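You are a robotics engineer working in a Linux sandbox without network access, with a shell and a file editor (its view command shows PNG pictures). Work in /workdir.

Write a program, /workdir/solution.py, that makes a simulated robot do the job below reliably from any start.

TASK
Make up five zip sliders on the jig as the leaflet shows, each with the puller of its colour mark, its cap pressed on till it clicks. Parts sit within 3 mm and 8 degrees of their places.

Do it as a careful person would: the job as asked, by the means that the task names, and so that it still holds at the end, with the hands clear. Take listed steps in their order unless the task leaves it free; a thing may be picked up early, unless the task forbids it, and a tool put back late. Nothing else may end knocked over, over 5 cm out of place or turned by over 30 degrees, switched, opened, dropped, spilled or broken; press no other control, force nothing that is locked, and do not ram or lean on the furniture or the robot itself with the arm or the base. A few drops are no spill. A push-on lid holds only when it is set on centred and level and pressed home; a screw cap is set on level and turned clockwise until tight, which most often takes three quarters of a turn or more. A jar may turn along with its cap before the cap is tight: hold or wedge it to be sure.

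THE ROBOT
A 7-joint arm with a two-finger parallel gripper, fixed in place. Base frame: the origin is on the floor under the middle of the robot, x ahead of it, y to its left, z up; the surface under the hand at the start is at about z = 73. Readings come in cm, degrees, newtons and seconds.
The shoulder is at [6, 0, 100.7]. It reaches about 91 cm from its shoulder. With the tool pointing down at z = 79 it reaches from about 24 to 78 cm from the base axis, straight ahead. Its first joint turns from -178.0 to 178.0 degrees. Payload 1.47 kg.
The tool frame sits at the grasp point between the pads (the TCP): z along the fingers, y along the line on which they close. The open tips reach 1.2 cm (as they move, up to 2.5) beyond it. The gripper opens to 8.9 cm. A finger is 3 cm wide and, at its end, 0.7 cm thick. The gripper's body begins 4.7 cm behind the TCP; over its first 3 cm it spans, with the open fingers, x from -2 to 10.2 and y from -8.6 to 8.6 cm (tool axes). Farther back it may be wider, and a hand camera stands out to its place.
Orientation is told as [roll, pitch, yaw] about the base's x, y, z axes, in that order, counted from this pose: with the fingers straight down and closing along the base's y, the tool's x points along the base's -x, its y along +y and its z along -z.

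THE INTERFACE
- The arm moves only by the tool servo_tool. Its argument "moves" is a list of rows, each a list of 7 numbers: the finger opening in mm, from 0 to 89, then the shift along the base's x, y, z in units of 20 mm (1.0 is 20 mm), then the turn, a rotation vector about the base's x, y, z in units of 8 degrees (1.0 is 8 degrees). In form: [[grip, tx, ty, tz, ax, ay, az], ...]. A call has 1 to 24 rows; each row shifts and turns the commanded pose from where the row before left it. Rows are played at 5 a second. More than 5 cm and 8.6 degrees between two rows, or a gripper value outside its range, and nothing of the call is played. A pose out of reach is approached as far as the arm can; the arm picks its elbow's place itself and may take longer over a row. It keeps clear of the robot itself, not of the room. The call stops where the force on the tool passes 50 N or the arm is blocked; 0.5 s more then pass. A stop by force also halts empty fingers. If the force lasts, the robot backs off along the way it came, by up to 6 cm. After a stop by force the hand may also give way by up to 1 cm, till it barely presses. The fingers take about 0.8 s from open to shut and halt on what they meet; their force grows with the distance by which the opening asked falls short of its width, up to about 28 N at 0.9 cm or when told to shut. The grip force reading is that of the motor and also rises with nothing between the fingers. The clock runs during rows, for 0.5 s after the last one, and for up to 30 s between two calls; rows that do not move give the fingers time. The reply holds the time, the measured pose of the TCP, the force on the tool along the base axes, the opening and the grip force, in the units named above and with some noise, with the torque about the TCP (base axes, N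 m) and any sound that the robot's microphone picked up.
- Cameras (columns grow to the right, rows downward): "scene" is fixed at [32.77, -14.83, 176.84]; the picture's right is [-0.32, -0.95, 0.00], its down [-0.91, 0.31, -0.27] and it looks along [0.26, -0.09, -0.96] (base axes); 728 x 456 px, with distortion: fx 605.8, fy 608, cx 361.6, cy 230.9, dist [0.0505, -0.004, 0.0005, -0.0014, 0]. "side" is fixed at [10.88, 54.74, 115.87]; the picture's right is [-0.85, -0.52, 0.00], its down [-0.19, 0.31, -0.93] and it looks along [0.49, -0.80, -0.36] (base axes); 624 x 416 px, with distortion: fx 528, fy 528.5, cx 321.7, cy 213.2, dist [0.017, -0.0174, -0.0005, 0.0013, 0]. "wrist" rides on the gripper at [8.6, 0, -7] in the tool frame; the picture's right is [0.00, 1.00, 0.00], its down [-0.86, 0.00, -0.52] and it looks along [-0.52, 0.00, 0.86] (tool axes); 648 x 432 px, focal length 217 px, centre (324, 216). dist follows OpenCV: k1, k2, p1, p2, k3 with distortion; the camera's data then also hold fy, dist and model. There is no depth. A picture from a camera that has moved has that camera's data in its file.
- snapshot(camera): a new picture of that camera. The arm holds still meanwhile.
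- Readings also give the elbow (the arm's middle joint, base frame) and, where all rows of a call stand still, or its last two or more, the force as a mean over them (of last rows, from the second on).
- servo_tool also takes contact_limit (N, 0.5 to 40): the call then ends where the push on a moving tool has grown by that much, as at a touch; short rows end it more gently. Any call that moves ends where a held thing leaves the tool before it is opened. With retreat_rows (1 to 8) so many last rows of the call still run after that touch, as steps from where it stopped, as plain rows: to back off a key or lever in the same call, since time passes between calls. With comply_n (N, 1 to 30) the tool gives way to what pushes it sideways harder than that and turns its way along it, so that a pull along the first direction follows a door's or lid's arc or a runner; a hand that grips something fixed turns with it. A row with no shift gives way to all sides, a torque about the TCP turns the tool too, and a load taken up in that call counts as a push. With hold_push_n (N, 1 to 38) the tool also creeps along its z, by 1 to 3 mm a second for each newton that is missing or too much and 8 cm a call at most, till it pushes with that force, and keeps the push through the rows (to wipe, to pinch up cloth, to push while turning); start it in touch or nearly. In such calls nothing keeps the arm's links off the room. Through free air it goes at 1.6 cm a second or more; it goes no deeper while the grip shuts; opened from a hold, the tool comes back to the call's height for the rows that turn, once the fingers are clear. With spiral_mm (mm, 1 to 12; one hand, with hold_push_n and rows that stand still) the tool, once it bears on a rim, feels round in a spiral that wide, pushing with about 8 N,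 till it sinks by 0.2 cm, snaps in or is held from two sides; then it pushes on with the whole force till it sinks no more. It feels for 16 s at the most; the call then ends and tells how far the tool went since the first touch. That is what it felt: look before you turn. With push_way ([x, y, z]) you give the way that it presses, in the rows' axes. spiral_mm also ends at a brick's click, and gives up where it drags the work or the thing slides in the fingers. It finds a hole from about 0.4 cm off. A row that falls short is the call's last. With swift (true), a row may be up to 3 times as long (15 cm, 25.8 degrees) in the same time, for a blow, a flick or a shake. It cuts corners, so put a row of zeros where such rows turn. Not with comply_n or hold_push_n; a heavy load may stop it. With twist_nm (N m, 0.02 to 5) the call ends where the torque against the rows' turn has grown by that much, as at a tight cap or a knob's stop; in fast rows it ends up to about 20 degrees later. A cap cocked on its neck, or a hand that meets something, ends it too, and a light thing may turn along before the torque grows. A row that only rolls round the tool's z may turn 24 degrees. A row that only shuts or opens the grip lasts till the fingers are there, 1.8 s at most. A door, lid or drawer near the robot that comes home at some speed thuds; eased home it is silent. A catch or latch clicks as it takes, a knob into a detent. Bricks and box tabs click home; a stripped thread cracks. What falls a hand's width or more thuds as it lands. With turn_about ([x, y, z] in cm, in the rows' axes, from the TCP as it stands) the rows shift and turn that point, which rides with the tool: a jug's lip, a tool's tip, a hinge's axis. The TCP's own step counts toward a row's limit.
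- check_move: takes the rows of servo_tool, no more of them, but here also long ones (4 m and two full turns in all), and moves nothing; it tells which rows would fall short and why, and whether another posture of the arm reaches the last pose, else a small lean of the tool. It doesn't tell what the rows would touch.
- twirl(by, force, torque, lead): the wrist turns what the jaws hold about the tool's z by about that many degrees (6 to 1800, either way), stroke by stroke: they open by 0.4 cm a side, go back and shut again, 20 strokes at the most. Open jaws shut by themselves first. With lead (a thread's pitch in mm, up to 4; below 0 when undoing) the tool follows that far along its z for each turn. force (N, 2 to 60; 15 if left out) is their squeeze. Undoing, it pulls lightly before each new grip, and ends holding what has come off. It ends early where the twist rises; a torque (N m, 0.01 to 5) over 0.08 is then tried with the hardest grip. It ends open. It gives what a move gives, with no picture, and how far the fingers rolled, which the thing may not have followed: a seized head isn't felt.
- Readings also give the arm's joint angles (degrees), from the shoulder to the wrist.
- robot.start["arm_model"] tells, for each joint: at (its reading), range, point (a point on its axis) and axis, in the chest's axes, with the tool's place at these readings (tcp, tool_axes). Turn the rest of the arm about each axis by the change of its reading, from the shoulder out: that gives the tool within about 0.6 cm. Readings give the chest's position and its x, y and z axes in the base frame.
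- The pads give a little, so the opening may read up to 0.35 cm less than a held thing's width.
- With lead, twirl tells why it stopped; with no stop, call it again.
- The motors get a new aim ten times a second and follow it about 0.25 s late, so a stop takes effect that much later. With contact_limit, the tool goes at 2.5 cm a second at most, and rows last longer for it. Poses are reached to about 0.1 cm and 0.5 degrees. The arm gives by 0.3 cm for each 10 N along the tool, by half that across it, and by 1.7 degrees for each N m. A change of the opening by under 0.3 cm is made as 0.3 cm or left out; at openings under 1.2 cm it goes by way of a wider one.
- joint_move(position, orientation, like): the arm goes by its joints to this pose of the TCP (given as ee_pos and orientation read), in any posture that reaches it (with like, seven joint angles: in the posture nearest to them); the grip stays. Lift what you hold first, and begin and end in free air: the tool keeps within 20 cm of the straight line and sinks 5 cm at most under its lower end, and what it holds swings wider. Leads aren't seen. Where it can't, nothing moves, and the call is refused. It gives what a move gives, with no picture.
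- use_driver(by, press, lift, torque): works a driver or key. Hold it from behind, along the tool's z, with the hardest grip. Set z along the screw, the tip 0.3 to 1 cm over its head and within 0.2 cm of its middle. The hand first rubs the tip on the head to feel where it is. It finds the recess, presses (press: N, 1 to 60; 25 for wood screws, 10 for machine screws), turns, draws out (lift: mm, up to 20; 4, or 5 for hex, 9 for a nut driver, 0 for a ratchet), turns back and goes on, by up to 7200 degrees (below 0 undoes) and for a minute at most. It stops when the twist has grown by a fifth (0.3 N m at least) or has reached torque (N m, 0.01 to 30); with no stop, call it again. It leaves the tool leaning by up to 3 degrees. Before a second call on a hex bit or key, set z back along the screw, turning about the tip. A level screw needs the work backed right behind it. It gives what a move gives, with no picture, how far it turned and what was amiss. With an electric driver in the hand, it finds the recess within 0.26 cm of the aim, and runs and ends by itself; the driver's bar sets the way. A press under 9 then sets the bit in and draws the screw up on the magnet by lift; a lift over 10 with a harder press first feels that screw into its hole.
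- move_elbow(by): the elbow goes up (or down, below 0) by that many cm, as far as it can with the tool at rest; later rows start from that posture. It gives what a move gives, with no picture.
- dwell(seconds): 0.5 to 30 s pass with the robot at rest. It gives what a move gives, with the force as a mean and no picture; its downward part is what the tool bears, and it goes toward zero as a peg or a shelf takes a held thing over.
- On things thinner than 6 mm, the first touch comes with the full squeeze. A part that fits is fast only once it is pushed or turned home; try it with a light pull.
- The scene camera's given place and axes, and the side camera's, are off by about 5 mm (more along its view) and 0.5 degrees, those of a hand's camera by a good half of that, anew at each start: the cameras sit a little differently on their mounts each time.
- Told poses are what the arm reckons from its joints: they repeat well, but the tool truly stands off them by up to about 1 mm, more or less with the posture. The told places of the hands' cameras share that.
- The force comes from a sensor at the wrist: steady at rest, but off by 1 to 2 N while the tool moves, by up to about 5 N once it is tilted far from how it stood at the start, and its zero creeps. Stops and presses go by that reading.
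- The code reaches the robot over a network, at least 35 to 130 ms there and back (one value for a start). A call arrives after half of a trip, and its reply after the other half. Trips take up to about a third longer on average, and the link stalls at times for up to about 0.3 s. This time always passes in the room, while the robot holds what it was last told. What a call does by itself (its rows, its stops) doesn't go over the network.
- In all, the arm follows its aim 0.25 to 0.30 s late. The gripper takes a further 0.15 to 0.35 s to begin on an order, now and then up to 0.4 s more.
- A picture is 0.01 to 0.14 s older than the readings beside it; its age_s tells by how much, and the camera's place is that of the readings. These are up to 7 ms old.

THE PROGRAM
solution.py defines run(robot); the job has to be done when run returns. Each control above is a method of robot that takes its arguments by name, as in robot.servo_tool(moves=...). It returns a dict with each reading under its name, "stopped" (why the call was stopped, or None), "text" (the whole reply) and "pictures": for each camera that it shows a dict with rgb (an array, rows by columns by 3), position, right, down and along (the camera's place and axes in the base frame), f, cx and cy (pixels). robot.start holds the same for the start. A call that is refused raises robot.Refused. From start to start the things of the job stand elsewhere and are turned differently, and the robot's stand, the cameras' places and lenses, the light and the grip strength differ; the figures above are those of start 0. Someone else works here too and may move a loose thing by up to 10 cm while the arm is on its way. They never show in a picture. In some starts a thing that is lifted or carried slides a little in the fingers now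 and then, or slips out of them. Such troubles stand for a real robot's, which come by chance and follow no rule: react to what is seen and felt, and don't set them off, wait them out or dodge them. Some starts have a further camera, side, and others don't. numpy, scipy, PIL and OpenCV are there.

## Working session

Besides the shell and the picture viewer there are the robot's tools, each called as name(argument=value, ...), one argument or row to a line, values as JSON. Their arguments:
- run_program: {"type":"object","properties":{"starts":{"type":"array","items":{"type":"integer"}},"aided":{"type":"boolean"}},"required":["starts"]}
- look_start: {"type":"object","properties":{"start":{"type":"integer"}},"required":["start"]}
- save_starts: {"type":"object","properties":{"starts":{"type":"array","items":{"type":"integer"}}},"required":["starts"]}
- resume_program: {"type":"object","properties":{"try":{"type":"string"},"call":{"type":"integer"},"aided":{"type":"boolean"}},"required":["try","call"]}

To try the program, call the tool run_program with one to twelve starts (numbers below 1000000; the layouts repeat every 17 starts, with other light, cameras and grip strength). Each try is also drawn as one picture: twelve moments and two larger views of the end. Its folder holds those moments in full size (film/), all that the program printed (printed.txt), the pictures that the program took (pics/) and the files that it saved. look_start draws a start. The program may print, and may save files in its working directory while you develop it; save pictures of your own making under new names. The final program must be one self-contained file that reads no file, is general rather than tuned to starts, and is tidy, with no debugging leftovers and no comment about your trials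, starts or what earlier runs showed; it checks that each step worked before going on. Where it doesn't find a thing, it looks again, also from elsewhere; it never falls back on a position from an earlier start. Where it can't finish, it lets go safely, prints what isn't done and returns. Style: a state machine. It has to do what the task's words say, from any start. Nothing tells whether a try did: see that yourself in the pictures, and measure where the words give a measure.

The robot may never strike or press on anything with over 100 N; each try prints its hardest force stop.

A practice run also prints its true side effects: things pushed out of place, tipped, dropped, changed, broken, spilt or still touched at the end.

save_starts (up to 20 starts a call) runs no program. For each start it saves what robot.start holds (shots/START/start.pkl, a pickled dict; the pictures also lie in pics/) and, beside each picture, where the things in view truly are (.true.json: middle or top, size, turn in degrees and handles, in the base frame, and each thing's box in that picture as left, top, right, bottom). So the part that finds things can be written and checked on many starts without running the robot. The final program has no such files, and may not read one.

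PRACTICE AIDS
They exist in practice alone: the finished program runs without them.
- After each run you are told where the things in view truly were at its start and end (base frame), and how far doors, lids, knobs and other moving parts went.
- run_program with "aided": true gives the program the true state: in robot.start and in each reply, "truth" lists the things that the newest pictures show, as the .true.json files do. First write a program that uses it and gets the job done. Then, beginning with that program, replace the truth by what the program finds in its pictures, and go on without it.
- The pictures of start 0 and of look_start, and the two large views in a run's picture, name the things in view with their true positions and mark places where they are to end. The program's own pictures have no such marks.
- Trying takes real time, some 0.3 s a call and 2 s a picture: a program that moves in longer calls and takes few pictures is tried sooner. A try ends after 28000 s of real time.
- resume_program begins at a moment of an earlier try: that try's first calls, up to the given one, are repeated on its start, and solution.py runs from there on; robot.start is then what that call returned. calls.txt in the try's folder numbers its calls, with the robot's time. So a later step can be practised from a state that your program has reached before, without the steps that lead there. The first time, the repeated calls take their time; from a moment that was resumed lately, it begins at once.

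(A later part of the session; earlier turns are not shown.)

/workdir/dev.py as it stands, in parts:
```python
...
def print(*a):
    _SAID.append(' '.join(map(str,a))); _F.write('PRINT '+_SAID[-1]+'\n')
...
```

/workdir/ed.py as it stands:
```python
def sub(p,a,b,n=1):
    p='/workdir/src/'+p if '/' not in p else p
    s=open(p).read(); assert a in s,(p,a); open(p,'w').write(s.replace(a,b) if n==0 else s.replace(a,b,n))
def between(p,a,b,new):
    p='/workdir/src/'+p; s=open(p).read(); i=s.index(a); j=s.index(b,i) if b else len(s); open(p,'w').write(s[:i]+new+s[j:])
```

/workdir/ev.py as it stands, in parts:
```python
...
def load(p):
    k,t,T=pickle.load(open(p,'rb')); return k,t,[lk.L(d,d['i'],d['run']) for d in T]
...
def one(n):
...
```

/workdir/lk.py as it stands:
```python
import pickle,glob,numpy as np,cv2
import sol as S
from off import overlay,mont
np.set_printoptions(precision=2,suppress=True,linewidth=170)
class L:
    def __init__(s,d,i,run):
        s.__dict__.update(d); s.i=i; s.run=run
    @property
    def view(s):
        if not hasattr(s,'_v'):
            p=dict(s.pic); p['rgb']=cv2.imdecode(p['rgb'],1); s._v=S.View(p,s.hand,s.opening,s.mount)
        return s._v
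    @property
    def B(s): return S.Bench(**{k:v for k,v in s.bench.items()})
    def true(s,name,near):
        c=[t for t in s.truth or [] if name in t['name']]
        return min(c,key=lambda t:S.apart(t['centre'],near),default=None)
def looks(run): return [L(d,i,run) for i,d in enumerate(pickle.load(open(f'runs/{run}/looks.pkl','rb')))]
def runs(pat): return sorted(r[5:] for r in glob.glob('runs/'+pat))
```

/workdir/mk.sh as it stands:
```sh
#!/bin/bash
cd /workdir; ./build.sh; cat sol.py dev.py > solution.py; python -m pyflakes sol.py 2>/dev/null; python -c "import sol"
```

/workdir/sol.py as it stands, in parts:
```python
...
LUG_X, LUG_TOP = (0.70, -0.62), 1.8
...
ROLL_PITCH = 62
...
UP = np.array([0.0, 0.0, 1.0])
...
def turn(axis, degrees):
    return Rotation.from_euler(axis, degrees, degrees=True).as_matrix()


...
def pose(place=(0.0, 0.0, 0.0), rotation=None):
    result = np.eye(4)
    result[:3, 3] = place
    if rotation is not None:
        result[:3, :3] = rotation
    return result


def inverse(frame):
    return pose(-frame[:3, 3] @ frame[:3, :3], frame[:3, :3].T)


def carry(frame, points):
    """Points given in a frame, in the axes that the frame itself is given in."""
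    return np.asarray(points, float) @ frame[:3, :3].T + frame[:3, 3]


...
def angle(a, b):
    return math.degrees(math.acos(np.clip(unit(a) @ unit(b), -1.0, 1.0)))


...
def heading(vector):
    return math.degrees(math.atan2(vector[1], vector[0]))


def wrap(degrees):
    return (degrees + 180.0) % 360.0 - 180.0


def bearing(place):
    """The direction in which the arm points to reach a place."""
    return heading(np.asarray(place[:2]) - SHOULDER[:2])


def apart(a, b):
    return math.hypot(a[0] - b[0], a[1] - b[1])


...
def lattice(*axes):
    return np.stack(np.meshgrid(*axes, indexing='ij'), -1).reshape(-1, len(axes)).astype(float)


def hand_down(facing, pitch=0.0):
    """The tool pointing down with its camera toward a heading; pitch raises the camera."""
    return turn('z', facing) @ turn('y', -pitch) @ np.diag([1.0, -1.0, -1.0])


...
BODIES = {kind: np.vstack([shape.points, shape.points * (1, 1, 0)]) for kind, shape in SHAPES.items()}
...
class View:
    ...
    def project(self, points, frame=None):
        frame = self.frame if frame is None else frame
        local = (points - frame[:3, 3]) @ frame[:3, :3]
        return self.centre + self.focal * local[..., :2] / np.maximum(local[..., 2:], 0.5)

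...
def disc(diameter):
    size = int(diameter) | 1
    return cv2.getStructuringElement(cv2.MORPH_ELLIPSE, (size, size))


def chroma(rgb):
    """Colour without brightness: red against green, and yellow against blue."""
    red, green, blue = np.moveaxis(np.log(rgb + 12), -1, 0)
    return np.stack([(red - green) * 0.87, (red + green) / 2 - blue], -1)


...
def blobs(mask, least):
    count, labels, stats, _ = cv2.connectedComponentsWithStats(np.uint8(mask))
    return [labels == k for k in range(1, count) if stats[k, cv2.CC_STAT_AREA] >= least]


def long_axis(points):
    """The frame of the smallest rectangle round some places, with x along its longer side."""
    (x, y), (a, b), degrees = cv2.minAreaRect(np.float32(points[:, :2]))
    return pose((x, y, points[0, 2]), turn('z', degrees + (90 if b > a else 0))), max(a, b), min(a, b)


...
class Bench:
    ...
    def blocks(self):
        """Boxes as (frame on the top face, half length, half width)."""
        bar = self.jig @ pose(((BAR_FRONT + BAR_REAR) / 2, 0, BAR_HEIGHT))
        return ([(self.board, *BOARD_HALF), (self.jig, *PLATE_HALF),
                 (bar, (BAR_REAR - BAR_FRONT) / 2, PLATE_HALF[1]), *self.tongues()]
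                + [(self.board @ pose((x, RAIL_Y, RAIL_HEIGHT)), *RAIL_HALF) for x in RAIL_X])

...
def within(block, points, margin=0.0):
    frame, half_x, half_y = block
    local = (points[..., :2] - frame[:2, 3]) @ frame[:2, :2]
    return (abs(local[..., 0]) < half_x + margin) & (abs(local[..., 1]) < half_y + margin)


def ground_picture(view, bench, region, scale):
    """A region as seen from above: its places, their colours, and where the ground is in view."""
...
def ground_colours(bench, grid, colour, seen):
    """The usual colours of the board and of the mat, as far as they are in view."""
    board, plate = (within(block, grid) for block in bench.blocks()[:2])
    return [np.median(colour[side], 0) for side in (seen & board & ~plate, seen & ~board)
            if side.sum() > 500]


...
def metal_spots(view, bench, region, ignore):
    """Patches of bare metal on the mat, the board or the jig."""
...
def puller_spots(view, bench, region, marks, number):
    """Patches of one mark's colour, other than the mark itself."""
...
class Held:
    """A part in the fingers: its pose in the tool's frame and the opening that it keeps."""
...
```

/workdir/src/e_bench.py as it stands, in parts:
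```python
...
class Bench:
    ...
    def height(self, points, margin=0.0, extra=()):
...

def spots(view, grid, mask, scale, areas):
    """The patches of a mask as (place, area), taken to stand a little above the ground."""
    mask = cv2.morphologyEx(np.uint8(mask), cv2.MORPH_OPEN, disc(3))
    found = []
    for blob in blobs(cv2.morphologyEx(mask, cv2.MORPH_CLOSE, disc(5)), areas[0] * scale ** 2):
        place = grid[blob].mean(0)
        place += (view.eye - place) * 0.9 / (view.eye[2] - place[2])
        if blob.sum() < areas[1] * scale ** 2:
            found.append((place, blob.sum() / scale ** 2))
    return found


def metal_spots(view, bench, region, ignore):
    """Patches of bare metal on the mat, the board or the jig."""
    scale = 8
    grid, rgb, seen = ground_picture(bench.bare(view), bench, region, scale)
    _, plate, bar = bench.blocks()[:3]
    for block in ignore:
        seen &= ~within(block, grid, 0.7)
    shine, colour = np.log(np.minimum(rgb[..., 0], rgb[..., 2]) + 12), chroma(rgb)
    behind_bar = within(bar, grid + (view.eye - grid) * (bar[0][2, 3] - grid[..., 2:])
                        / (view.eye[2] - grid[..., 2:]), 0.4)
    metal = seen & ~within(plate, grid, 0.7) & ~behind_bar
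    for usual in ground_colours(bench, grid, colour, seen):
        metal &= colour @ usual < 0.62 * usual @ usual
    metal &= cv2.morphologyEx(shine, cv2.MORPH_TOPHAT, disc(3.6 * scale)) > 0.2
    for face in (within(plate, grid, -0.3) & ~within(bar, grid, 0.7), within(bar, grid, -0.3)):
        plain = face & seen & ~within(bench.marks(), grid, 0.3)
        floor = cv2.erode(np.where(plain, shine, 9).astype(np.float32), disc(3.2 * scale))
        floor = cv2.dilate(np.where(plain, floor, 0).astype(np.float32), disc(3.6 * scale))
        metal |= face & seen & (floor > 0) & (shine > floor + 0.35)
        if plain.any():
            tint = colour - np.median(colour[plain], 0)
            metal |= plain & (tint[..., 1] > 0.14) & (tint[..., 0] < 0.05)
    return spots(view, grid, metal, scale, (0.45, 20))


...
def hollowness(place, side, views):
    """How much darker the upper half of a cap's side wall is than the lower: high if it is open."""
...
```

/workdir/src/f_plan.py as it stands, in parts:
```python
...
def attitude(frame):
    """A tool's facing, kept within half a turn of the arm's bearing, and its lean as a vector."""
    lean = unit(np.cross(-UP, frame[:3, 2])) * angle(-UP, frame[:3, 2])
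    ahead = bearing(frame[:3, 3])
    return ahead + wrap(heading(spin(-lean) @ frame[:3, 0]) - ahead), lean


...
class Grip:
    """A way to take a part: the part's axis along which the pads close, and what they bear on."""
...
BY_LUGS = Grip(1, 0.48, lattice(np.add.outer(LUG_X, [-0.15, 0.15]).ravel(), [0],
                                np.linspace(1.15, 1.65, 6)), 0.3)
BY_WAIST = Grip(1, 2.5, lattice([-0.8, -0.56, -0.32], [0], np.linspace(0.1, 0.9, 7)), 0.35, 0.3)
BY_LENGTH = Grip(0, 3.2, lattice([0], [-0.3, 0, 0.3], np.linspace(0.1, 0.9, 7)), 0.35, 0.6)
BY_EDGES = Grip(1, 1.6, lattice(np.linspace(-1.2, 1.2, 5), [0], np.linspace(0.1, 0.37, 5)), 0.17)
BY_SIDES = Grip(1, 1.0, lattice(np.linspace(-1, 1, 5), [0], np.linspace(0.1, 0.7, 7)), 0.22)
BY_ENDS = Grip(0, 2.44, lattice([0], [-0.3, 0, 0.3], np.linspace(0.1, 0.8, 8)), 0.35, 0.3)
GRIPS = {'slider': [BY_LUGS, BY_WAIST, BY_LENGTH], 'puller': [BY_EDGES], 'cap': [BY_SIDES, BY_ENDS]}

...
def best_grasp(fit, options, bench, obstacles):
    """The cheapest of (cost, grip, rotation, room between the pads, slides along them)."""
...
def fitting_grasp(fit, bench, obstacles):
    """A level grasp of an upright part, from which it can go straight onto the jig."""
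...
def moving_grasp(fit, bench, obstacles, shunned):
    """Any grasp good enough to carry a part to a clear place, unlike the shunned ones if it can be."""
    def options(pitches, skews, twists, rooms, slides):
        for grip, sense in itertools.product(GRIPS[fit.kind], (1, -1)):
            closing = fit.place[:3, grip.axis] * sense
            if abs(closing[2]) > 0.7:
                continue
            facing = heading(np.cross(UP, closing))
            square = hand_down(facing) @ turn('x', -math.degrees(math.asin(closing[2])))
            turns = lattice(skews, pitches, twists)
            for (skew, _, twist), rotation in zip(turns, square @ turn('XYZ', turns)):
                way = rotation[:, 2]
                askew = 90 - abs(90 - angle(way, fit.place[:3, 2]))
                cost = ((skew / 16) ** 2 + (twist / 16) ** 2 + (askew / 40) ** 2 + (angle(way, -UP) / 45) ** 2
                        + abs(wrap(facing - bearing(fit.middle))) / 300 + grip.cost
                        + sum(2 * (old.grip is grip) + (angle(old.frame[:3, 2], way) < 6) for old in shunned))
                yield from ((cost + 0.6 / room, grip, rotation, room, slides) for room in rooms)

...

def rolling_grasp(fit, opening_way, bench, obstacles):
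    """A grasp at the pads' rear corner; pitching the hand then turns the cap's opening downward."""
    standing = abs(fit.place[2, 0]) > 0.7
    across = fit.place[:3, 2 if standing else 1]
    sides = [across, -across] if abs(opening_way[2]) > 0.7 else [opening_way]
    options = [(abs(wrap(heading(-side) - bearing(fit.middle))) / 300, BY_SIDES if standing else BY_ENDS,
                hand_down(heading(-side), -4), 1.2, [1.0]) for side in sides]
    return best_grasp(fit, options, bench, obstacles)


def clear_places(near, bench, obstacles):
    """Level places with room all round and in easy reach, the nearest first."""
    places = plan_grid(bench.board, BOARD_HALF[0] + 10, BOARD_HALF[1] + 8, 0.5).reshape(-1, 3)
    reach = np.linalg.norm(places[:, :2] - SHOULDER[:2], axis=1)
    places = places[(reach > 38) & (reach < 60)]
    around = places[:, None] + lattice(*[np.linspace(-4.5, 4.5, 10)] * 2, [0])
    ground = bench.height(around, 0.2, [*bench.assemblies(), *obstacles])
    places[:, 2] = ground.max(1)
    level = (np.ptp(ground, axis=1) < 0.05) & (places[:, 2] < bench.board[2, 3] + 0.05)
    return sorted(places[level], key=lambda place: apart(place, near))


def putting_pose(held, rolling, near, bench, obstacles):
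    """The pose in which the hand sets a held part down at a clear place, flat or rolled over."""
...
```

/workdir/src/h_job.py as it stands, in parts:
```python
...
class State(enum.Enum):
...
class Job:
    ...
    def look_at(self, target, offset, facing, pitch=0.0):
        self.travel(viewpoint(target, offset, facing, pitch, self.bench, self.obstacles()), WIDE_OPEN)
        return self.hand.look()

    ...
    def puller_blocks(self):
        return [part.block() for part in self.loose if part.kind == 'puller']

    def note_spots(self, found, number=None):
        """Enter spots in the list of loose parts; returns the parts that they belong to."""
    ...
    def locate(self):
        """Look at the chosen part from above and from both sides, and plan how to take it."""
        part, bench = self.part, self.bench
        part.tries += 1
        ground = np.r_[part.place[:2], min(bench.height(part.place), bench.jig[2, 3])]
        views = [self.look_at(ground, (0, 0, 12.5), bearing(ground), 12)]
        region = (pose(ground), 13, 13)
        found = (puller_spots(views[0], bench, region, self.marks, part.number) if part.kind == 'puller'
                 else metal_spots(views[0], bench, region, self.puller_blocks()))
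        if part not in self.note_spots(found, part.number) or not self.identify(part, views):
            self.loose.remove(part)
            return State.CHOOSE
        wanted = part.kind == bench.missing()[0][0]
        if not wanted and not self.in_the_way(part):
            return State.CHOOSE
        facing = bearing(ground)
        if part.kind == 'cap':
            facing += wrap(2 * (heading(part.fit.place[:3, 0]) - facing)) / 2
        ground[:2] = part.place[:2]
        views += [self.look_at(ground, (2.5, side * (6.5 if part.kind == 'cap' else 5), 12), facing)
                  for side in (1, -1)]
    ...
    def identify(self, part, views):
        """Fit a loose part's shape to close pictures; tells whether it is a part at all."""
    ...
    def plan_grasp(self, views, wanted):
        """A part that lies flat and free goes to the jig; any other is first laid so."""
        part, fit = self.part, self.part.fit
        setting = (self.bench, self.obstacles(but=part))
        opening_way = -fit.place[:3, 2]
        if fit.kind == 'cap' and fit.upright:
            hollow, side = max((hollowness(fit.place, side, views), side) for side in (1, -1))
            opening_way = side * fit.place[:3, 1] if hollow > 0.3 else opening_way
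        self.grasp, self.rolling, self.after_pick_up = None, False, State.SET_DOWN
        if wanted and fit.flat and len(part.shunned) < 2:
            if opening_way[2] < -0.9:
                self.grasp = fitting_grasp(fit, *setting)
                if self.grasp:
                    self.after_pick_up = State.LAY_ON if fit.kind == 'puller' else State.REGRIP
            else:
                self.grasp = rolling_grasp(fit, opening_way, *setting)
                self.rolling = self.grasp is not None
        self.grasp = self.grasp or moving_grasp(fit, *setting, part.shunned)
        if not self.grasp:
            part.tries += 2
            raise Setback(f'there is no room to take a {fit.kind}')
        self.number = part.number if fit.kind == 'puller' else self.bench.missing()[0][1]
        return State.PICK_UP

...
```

```bash
cd /workdir; ./mk.sh; export OMP_NUM_THREADS=1; time timeout 560 python ev.py 'slider_*'
```

```text
slider_012_start1_089 131 | f1 cap 0.47 1.9 | f3 cap tilt 90 e 0.65 m 0.40 0.7
slider_016_start7_054 21 [59.7, 7.9, 75.3] NO SPOT
good 207 of 209 level called leaning 2 time max 5.1 mean 2.1 match [0.64 0.72 0.77]
real	3m42.147s
user	7m17.057s
sys	0m2.632s
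```

```bash
cd /workdir; export OMP_NUM_THREADS=1; time timeout 280 python ev.py 'cap*'; time timeout 280 python ev.py 'puller*'
```

```text
cap_016_start3_083 0 [55.0, -1.5, 75.1] NO SPOT
cap_016_start5_079 0 | f1 slider 0.83 8.5 | f3 slider tilt 0 e 2.15 m 0.77 8.6
cap_016_start5_113 24 | f1 cap 0.86 2.4 | f3 cap tilt 0 e 0.47 m 0.64 1.6
good 125 of 128 level called leaning 1 time max 11.5 mean 2.1 match [0.63 0.77 0.85]
puller_016_start3_053 180 [44.4, -19.7, 73.2] NO SPOT
puller_016_start3_120 14 | f1 puller 0.72 8.5 | f3 puller tilt 0 e 0.17 m 0.49 4.0
good 136 of 138 level called leaning 1 time max 1.7 mean 1.0 match [0.62 0.69 0.77]
real	2m15.474s
user	4m26.096s
sys	0m1.580s

real	1m8.:00s
user	2m12.906s
sys	0m1.715s
```

```bash
cd /workdir; cat dr.py lk.py | head -60; cat > t25.py <<'EOF'
from ev import *
ims=[]
for n in ['puller_016_start3_053','puller_016_start3_120','cap_016_start3_083','slider_016_start7_054','cap_016_start5_079','slider_012_start1_089']:
    k,t,L=load('cases/%s.pkl'%n); print(n,t)
    for l in L[:2]:
        v=l.view; p=v.project(np.array(t['centre'])).round().astype(int)
        im=np.uint8(v.rgb); im=cv2.copyMakeBorder(im,80,80,80,80,cv2.BORDER_CONSTANT)
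        ims.append(cv2.resize(im[p[1]+10:p[1]+150,p[0]+10:p[0]+150],None,fx=2,fy=2,interpolation=cv2.INTER_CUBIC))
cv2.imwrite('v/a.png',np.vstack([np.hstack(ims[i:i+4]) for i in range(0,12,4)])[...,::-1])
EOF
python t25.py
```

```text
from lk import *
NAME={'slider':'zip slider','cap':'slider cap','puller':'puller'}
def samples(kind=None,pat='016*'):
    out=[]
    for r in runs(pat):
        L=[l for l in looks(r)]; i=0
        while i<len(L)-2:
            if all(x.state=='DROP' for x in L[i:i+3]):
                l=L[i]; t=l.true(NAME[l.part[0]],l.part[1])
                if t and (kind is None or l.part[0]==kind): out.append((l.part[0],t,L[i:i+3]))
                i+=3
            else: i+=1
    return out
def crop(v,c,half=42,z=2):
    u=v.project(np.array(c,float)); im=cv2.getRectSubPix(np.uint8(255*(v.rgb[:,:,::-1]/255)**.75),(2*half+1,2*half+1),(float(u[0]),float(u[1])))
    return cv2.resize(im,None,fx=z,fy=z,interpolation=cv2.INTER_CUBIC)
def sheet(ims,n,path='v/a.png'):
    ims=list(ims)
    while len(ims)%n: ims.append(ims[0]*0)
    cv2.imwrite(path,np.vstack([np.hstack(ims[k:k+n]) for k in range(0,len(ims),n)]))
if __name__=='__main__':
    for k in NAME: print(k,[s[1]['tilt'] for s in samples(k)])
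    ims=[]
    for n,(k,t,L) in enumerate(samples('slider')):
        if t['tilt']>50:
            im=crop(L[0].view,t['centre']); cv2.putText(im,'%d t%d'%(n,t['tilt']),(2,12),0,.45,(0,255,255)); ims.append(im)
    sheet(ims,8)
import pickle,glob,numpy as np,cv2
import sol as S
from off import overlay,mont
np.set_printoptions(precision=2,suppress=True,linewidth=170)
class L:
    def __init__(s,d,i,run):
        s.__dict__.update(d); s.i=i; s.run=run
    @property
    def view(s):
        if not hasattr(s,'_v'):
            p=dict(s.pic); p['rgb']=cv2.imdecode(p['rgb'],1); s._v=S.View(p,s.hand,s.opening,s.mount)
        return s._v
    @property
    def B(s): return S.Bench(**{k:v for k,v in s.bench.items()})
    def true(s,name,near):
        c=[t for t in s.truth or [] if name in t['name']]
        return min(c,key=lambda t:S.apart(t['centre'],near),default=None)
def looks(run): return [L(d,i,run) for i,d in enumerate(pickle.load(open(f'runs/{run}/looks.pkl','rb')))]
def runs(pat): return sorted(r[5:] for r in glob.glob('runs/'+pat))
puller_016_start3_053 {'name': 'green enamel puller', 'centre': [44.4, -19.7, 73.2], 'size': [1.6, 5.3, 0.4], 'yaw': 163.0, 'tilt': 180, 'foot_top_z': [73.0, 73.4]}
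puller_016_start3_120 {'name': 'red enamel puller', 'centre': [51.6, -40.4, 74.7], 'size': [1.6, 5.3, 0.4], 'yaw': -71.0, 'tilt': 14, 'foot_top_z': [73.9, 75.6]}
cap_016_start3_083 {'name': 'slider cap', 'centre': [55.0, -1.5, 75.1], 'size': [1.0, 2.4, 0.9], 'yaw': 27.0, 'tilt': 0, 'foot_top_z': [74.7, 75.6]}
slider_016_start7_054 {'name': 'zip slider', 'centre': [59.7, 7.9, 75.3], 'size': [2.5, 3.2, 1.8], 'yaw': 172.0, 'tilt': 21, 'foot_top_z': [73.9, 76.7]}
cap_016_start5_079 {'name': 'slider cap', 'centre': [48.5, -20.1, 74.3], 'size': [1.0, 2.4, 0.9], 'yaw': 156.0, 'tilt': 0, 'foot_top_z': [73.9, 74.8]}
slider_012_start1_089 {'name': 'zip slider', 'centre': [57.3, 10.1, 75.2], 'size': [2.5, 3.2, 1.8], 'yaw': -55.0, 'tilt': 131, 'foot_top_z': [73.4, 77.0]}
```

View /workdir/v/a.png

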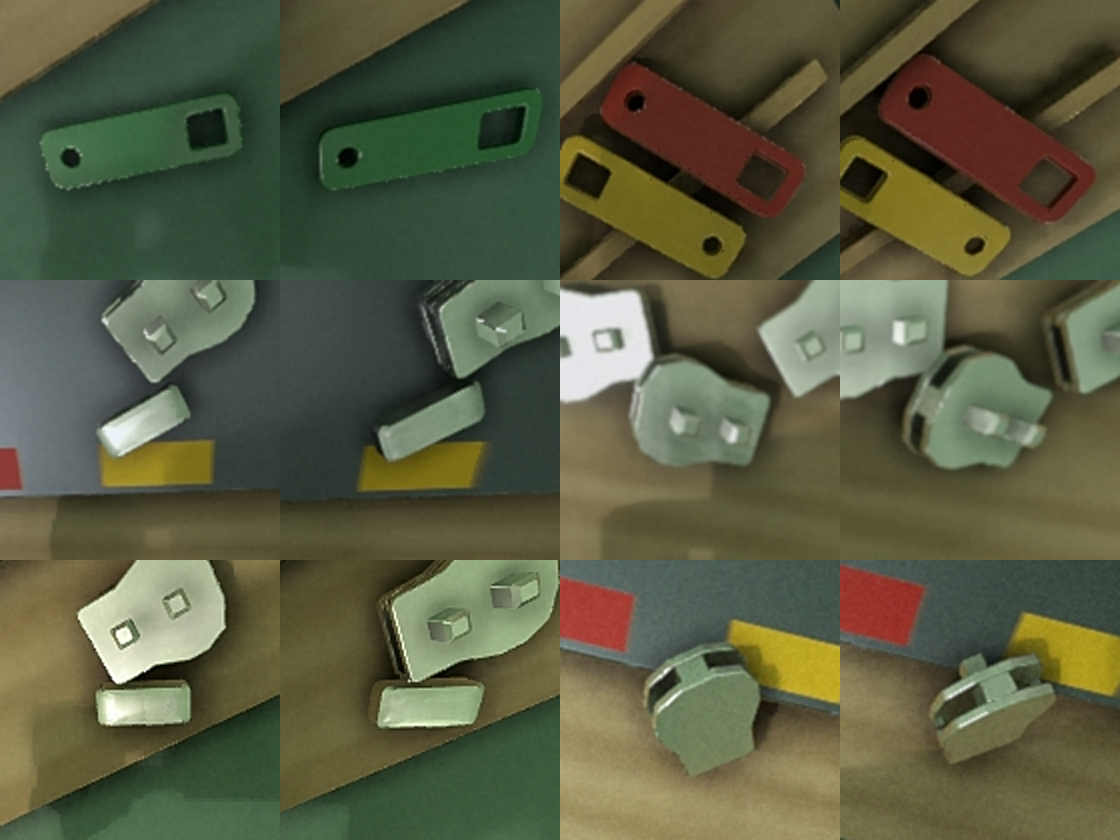

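```bash
cd /workdir; cat > t26.py <<'EOF'
from ev import *
k,t,L=load('cases/puller_016_start3_053.pkl'); B=L[0].B; c=np.array(t['centre']); marks=L[0].marks; print(marks)
for l in L:
    v=l.view; reg=(S.pose(np.r_[c[:2],74]),13,13)
    grid,rgb,seen=S.ground_picture(v,B,reg,6); col=S.chroma(rgb)
    on=S.within((S.pose(c,S.turn('z',t['yaw']+90)),1.0,.4),grid)
    ring=S.within((S.pose(c),5,5),grid)&~S.within((S.pose(c),3.2,3.2),grid)&~S.within(B.blocks()[0],grid,.5)
    print('puller',np.percentile(col[on],[10,50,90],axis=0).round(2).tolist(),np.median(rgb[on],0),'mat',np.percentile(col[ring],[10,50,90],axis=0).round(2).tolist(),np.median(rgb[ring],0),S.ground_colours(B,grid,col,seen), S.puller_spots(v,B,reg,marks,2))
import re
A=[]
for n in sorted(glob.glob('cases/slider*.pkl'))[::3]:
    k,t,L=load(n); c=np.array(t['centre'])
    sp=[s for s in S.metal_spots(L[0].view,L[0].B,(S.pose(np.r_[c[:2],74]),13,13),[]) if S.apart(s[0],c)<2]
    A+=[s[1] for s in sp]
print(np.sort(A).round(1))
EOF
OMP_NUM_THREADS=1 timeout 300 python t26.py; grep -h STOCK runs/012_start{2,4,7}/log.txt | cut -c1-900
```

```text
[[ 0.91  0.7 ]
 [ 0.11  1.54]
 [-0.72  0.21]
 [-0.46 -0.76]
 [ 0.5   1.21]]
puller [[-0.42, 0.15], [-0.41, 0.16], [-0.36, 0.17]] [ 58.17 101.4   63.81] mat [[-0.33, 0.06], [-0.31, 0.07], [-0.27, 0.08]] [53.32 81.78 61.21] [array([0.08, 0.37], dtype=float32), array([-0.28,  0.06], dtype=float32)] []
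puller [[-0.55, 0.19], [-0.53, 0.2], [-0.5, 0.2]] [40.66 85.11 46.58] mat [[-0.33, 0.06], [-0.31, 0.07], [-0.29, 0.09]] [52.05 79.43 59.76] [array([0.07, 0.37], dtype=float32), array([-0.28,  0.05], dtype=float32)] [(array([ 44.57, -19.74,  73.95]), np.float64(7.222222222222222))]
puller [[-0.31, 0.12], [-0.28, 0.13], [-0.25, 0.14]] [ 87.03 124.82  89.99] mat [[-0.33, 0.05], [-0.28, 0.06], [-0.26, 0.07]] [62.74 90.36 70.58] [array([0.08, 0.36], dtype=float32), array([-0.27,  0.05], dtype=float32)] []
[1.1 1.2 2.  3.1 3.4 5.2 6.  6.2 7.  7.  7.1 7.2 7.3 7.5 7.6 7.6 7.6 7.7 7.8 7.8 8.  8.1 8.1 8.2 8.2 8.4 8.5 8.5 8.6 8.6 8.7 8.7 8.7 8.7 8.7 8.7 8.8 8.8 8.8 8.8 8.8 8.8
 8.8 8.8 8.9 8.9 8.9 9.  9.  9.  9.  9.  9.  9.  9.1 9.1 9.1 9.1 9.2 9.2 9.2 9.2 9.2 9.2 9.3 9.3 9.3 9.3 9.3 9.5 9.5]
  STOCK [('puller', [52.7, -38.8, 75.0], 4, 9.6), ('puller', [63.8, -33.4, 75.0], 4, 9.2), ('puller', [52.9, -44.8, 75.0], 4, 5.6), ('puller', [52.8, -33.0, 75.0], 4, 7.7), ('puller', [63.7, -40.3, 75.0], 4, 10.0), ('slider', [46.7, -14.4, 74.2], 6, 7.5), ('cap', [53.6, 14.1, 74.9], 4, 2.8), ('slider', [59.6, 18.5, 74.9], 4, 8.2), ('slider', [62.9, 11.9, 74.9], 4, 8.5), ('cap', [45.9, 24.3, 73.9], 3, 3.0), ('cap', [52.4, 20.6, 74.9], 3, 3.0), ('slider', [70.3, 12.1, 74.8], 2, 8.4), ('cap', [71.9, -0.9, 74.7], 2, 3.1), ('cap', [73.4, 6.6, 74.0], 2, 2.5), ('slider', [69.1, 20.2, 74.8], 1, 8.3)]
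  STOCK [('puller', [52.6, -38.8, 75.0], 4, 10.0), ('puller', [63.7, -33.4, 75.0], 4, 8.0), ('puller', [52.9, -44.7, 74.9], 3, 6.1), ('puller', [52.9, -32.9, 74.9], 4, 7.6), ('puller', [63.7, -40.2, 75.0], 4, 8.6), ('slider', [45.5, -17.6, 73.9], 5, 8.2), ('slider', [45.9, 6.7, 73.9], 3, 6.5), ('slider', [55.9, 6.7, 74.8], 4, 8.4), ('slider', [61.4, 13.6, 74.8], 4, 8.3), ('cap', [67.9, 6.4, 74.8], 2, 2.8), ('cap', [71.0, 16.1, 74.8], 2, 2.7), ('cap', [72.5, -1.3, 74.4], 2, 3.7), ('cap', [53.8, 26.3, 73.9], 2, 1.6), ('slider', [63.5, 22.5, 74.8], 2, 8.6), ('cap', [69.7, 23.0, 74.8], 1, 2.7)]
  STOCK [('puller', [52.7, -48.8, 75.0], 4, 10.1), ('puller', [63.7, -43.4, 75.0], 4, 7.8), ('puller', [53.0, -54.8, 75.0], 3, 6.1), ('puller', [52.8, -43.0, 75.0], 4, 7.9), ('puller', [63.7, -50.3, 75.0], 4, 9.1), ('slider', [46.4, 8.8, 74.1], 4, 5.9), ('slider', [47.8, -30.5, 74.5], 4, 10.0), ('cap', [47.3, 7.6, 74.6], 1, 0.5), ('cap', [50.5, -20.0, 74.9], 6, 3.1), ('cap', [57.0, 6.3, 74.9], 4, 3.1), ('slider', [62.2, 5.0, 74.9], 4, 8.6), ('cap', [69.0, -24.0, 74.9], 3, 3.1), ('cap', [49.7, 16.3, 74.0], 3, 0.6), ('cap', [71.4, 7.1, 74.9], 2, 2.8), ('cap', [74.2, -12.1, 74.0], 2, 2.9), ('cap', [44.9, 9.5, 74.0], 1, 0.5), ('slider', [69.8, 13.6, 74.7], 1, 10.0)]
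  STOCK [('puller', [41.6, -47.2, 74.0], 4, 7.5), ('cap', [50.5, -20.0, 74.9], 6, 3.1), ('cap', [57.0, 6.3, 74.9], 4, 2.9), ('cap', [69.0, -24.1, 74.9], 2, 3.0), ('cap', [71.4, 7.1, 74.9], 2, 2.9), ('cap', [74.2, -12.1, 74.0], 2, 2.9), ('cap', [58.9, -23.5, 75.7], 1, 1.9), ('cap', [58.4, -18.0, 75.7], 2, 0.7), ('cap', [58.5, -12.5, 75.7], 1, 0.5)]
```

```bash
cd /workdir; cat > e2.py <<'EOF'
from ed import *
# split big patches
between('e_bench.py','def spots(view','def metal_spots','''def spots(view, grid, mask, scale, areas):
    """The patches of a mask as (place, area), taken to stand a little above the ground.

    The areas are the least and the most for one part; a larger patch is two or three that touch.
    """
    mask = cv2.morphologyEx(np.uint8(mask), cv2.MORPH_OPEN, disc(3))
    found = []
    for blob in blobs(cv2.morphologyEx(mask, cv2.MORPH_CLOSE, disc(5)), areas[0] * scale ** 2):
        points = grid[blob]
        count = math.ceil(len(points) / scale ** 2 / areas[1])
        if count <= 3:
            for piece in np.array_split(points[np.argsort(points @ long_axis(points)[0][:3, 0])], count):
                place = piece.mean(0)
                found.append((place + (view.eye - place) * 0.9 / (view.eye[2] - place[2]),
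                              len(piece) / scale ** 2))
    return found


''')
sub('e_bench.py','(0.45, 20))','(0.45, 13))')
sub('f_plan.py','''BY_EDGES = Grip''','''BY_FACES = Grip(2, LUG_TOP, lattice(LUG_X, [-0.15, 0, 0.15], [LUG_TOP / 2]), 0.4, 0.8)
BY_EDGES = Grip''')
sub('f_plan.py','''GRIPS = {'slider': [BY_LUGS, BY_WAIST, BY_LENGTH], 'puller': [BY_EDGES], 'cap': [BY_SIDES, BY_ENDS]}''',
'''GRIPS = {'slider': [BY_LUGS, BY_WAIST, BY_LENGTH, BY_FACES], 'puller': [BY_EDGES],
         'cap': [BY_SIDES, BY_ENDS]}''')
sub('f_plan.py','''askew = 90 - abs(90 - angle(way, fit.place[:3, 2]))''','''askew = math.degrees(math.acos(min(1.0, abs(way @ fit.place[:3, :3]).max())))''')
between('f_plan.py','def rolling_grasp','def clear_places','''def rolling_grasp(fit, underside, bench, obstacles):
    """A grasp near the pads' rear corner; pitching the hand then turns a part's underside down."""
    options = []
    for grip, sense in itertools.product(GRIPS[fit.kind], (1, -1)):
        closing = fit.place[:3, grip.axis] * sense
        forward = np.cross(closing, UP)
        if grip is BY_LUGS or max(abs(closing[2]), abs(closing @ underside), forward @ underside) > 0.35:
            continue
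        facing = heading(forward)
        best = np.clip(ROLL_PITCH + 24 - angle(underside, -UP), -24, -4)
        for pitch in np.arange(best, 1, 6):
            rotation = hand_down(facing, pitch) @ turn('x', math.degrees(math.asin(closing[2])))
            cost = (pitch - best) / 20 + grip.axis + abs(wrap(facing - bearing(fit.middle))) / 300
            options.append((cost, grip, rotation, 1.2, [1.0] if fit.kind == 'cap' else [0.6, 0.9]))
    return best_grasp(fit, options, bench, obstacles)


''')
sub('f_plan.py','''"""Level places with room all round and in easy reach, the nearest first."""''','''"""Level places with room all round and in easy reach: the nearest first, and the mat last."""''')
sub('f_plan.py','''    return sorted(places[level], key=lambda place: apart(place, near))''','''    return sorted(places[level], key=lambda place: apart(place, near) - 15 * place[2])''')
between('h_job.py','''        opening_way = -fit.place[:3, 2]''','''        self.grasp = self.grasp or moving_grasp''','''        underside = -fit.place[:3, 2]
        if fit.kind == 'cap' and fit.upright:
            hollow, side = max((hollowness(fit.place, side, views), side) for side in (1, -1))
            underside = side * fit.place[:3, 1] if hollow > 0.3 else underside
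        self.grasp, self.rolling, self.after_pick_up = None, False, State.SET_DOWN
        if wanted and len(part.shunned) < 2:
            if fit.flat and underside[2] < -0.9:
                self.grasp = fitting_grasp(fit, *setting)
                if self.grasp:
                    self.after_pick_up = State.LAY_ON if fit.kind == 'puller' else State.REGRIP
            elif underside[2] > -0.5 and (fit.flat or fit.kind == 'slider'):
                self.grasp = rolling_grasp(fit, underside, *setting)
                self.rolling = self.grasp is not None
''')
between('h_job.py','''        views = [self.look_at(ground, (0, 0, 12.5)''','''        wanted = part.kind''','''        for offset in ((0, 0, 12.5), (3, -4 * np.sign(ground[1]), 12.5)):
            views = [self.look_at(ground, offset, bearing(ground), 12)]
            region = (pose(ground), 13, 13)
            found = (puller_spots(views[0], bench, region, self.marks, part.number) if part.kind == 'puller'
                     else metal_spots(views[0], bench, region, self.puller_blocks()))
            if part in self.note_spots(found, part.number) and self.identify(part, views):
                break
        else:
            self.loose.remove(part)
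            return State.CHOOSE
''')
EOF
python e2.py; ./mk.sh; cat > t27.py <<'EOF'
from ev import *
import time
for n in sorted(glob.glob('cases/slider*.pkl')+glob.glob('cases/cap*.pkl')):
    k,t,L=load(n)
    if t['tilt']<50: continue
    if k=='cap' and np.random.rand()<.6: continue
    n,f1,f,dt=one(n)
    if f is None: continue
    B=L[0].B; u=-f.place[:3,2]; t0=time.time()
    if k=='cap' and f.upright: u=f.place[:3,1]
    g=S.rolling_grasp(f,u,B,[]); s='%s %d fit %s %.0f'%(n[6:-4],t['tilt'],f.kind,S.angle(-u,S.UP))
    if g:
        off=S.inverse(g.frame)@f.place; H=S.Held(f.kind,g,off,g.grip.width); p=S.putting_pose(H,True,f.middle,B,[])
        uu=p[:3,:3]@g.frame[:3,:3].T@u
        low=S.carry(p@off,S.BODIES[f.kind])[:,2].min()-B.height(p[:3,3])
        print(s,'roll w %.1f lean %.0f closing-misfit %.0f left %.0f fall %.2f'%(g.grip.width,np.linalg.norm(S.attitude(g.frame)[1]),90-abs(90-S.angle(g.frame[:3,1],f.place[:3,g.grip.axis])),S.angle(uu,-S.UP),low),round(time.time()-t0,1))
    else:
        g=S.moving_grasp(f,B,[],[]); print(s,'MOVE',g and (g.grip.width,round(np.linalg.norm(S.attitude(g.frame)[1]))),round(time.time()-t0,1))
EOF
OMP_NUM_THREADS=1 timeout 500 python t27.py
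```

```text
cap_011_start3_090 180 fit cap 180 MOVE (2.44, 8) 2.3
cap_011_start3_093 180 fit cap 180 roll w 2.4 lean 0 closing-misfit 0 left 118 fall 0.00 0.0
cap_011_start3_096 90 fit cap 90 roll w 2.4 lean 4 closing-misfit 0 left 24 fall 0.00 0.0
cap_011_start8_101 90 fit cap 90 roll w 2.4 lean 4 closing-misfit 0 left 24 fall 0.00 0.0
cap_012_start15_099 180 fit cap 180 roll w 2.4 lean 0 closing-misfit 0 left 118 fall -0.00 0.0
cap_012_start2_105 90 fit cap 90 roll w 2.4 lean 4 closing-misfit 0 left 24 fall -0.00 0.0
cap_016_start12_079 90 fit cap 90 MOVE (2.44, 0) 0.1
cap_016_start3_033 90 fit cap 90 MOVE (2.44, 0) 0.2
slider_012_start1_058 131 fit slider 135 roll w 2.5 lean 24 closing-misfit 0 left 49 fall 0.00 0.0
slider_012_start1_061 131 fit slider 136 roll w 2.5 lean 4 closing-misfit 0 left 74 fall 0.00 0.0
slider_012_start1_089 131 fit cap 90 roll w 1.0 lean 4 closing-misfit 0 left 24 fall 0.00 0.0
slider_012_start1_092 131 fit slider 131 roll w 2.5 lean 18 closing-misfit 0 left 51 fall -0.00 0.0
slider_016_start11_018 90 fit slider 90 roll w 2.5 lean 4 closing-misfit 0 left 24 fall 0.00 0.0
slider_016_start11_076 90 fit slider 94 roll w 3.2 lean 12 closing-misfit 1 left 24 fall 0.00 0.0
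slider_016_start11_090 144 fit slider 147 roll w 3.2 lean 6 closing-misfit 0 left 79 fall 0.00 0.0
slider_016_start11_106 90 fit slider 95 roll w 3.2 lean 12 closing-misfit 1 left 24 fall 0.00 0.0
slider_016_start12_059 90 fit slider 92 MOVE (1.8, 8) 0.2
slider_016_start12_069 90 fit slider 91 roll w 3.2 lean 9 closing-misfit 0 left 30 fall 0.00 0.0
slider_016_start12_094 144 fit slider 147 MOVE (3.2, 8) 0.2
slider_016_start12_101 144 fit slider 147 roll w 3.2 lean 6 closing-misfit 0 left 79 fall 0.00 0.0
slider_016_start12_106 144 fit slider 146 roll w 3.2 lean 18 closing-misfit 0 left 66 fall 0.00 0.0
slider_016_start12_111 144 fit slider 146 roll w 3.2 lean 12 closing-misfit 0 left 72 fall 0.00 0.0
slider_016_start12_118 142 fit slider 143 roll w 2.5 lean 26 closing-misfit 6 left 68 fall 0.00 0.0
slider_016_start3_093 144 fit slider 145 roll w 3.2 lean 18 closing-misfit 0 left 65 fall 0.00 0.0
slider_016_start3_110 90 fit slider 92 roll w 3.2 lean 8 closing-misfit 1 left 24 fall 0.00 0.0
slider_016_start3_115 180 fit slider 180 roll w 3.2 lean 24 closing-misfit 0 left 94 fall 0.00 0.0
slider_016_start5_069 144 fit slider 145 roll w 3.2 lean 6 closing-misfit 0 left 77 fall 0.00 0.0
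slider_016_start7_064 90 fit slider 94 roll w 2.5 lean 8 closing-misfit 0 left 24 fall 0.08 0.0
slider_016_start7_091 144 fit slider 146 MOVE (3.2, 32) 0.5
slider_016_start8_023 144 fit slider 145 roll w 3.2 lean 18 closing-misfit 0 left 65 fall 0.00 0.0
slider_016_start8_080 138 fit slider 139 roll w 2.5 lean 0 closing-misfit 0 left 77 fall 0.00 0.0
slider_016_start8_085 180 fit slider 180 roll w 2.5 lean 24 closing-misfit 0 left 94 fall 0.00 0.0
```

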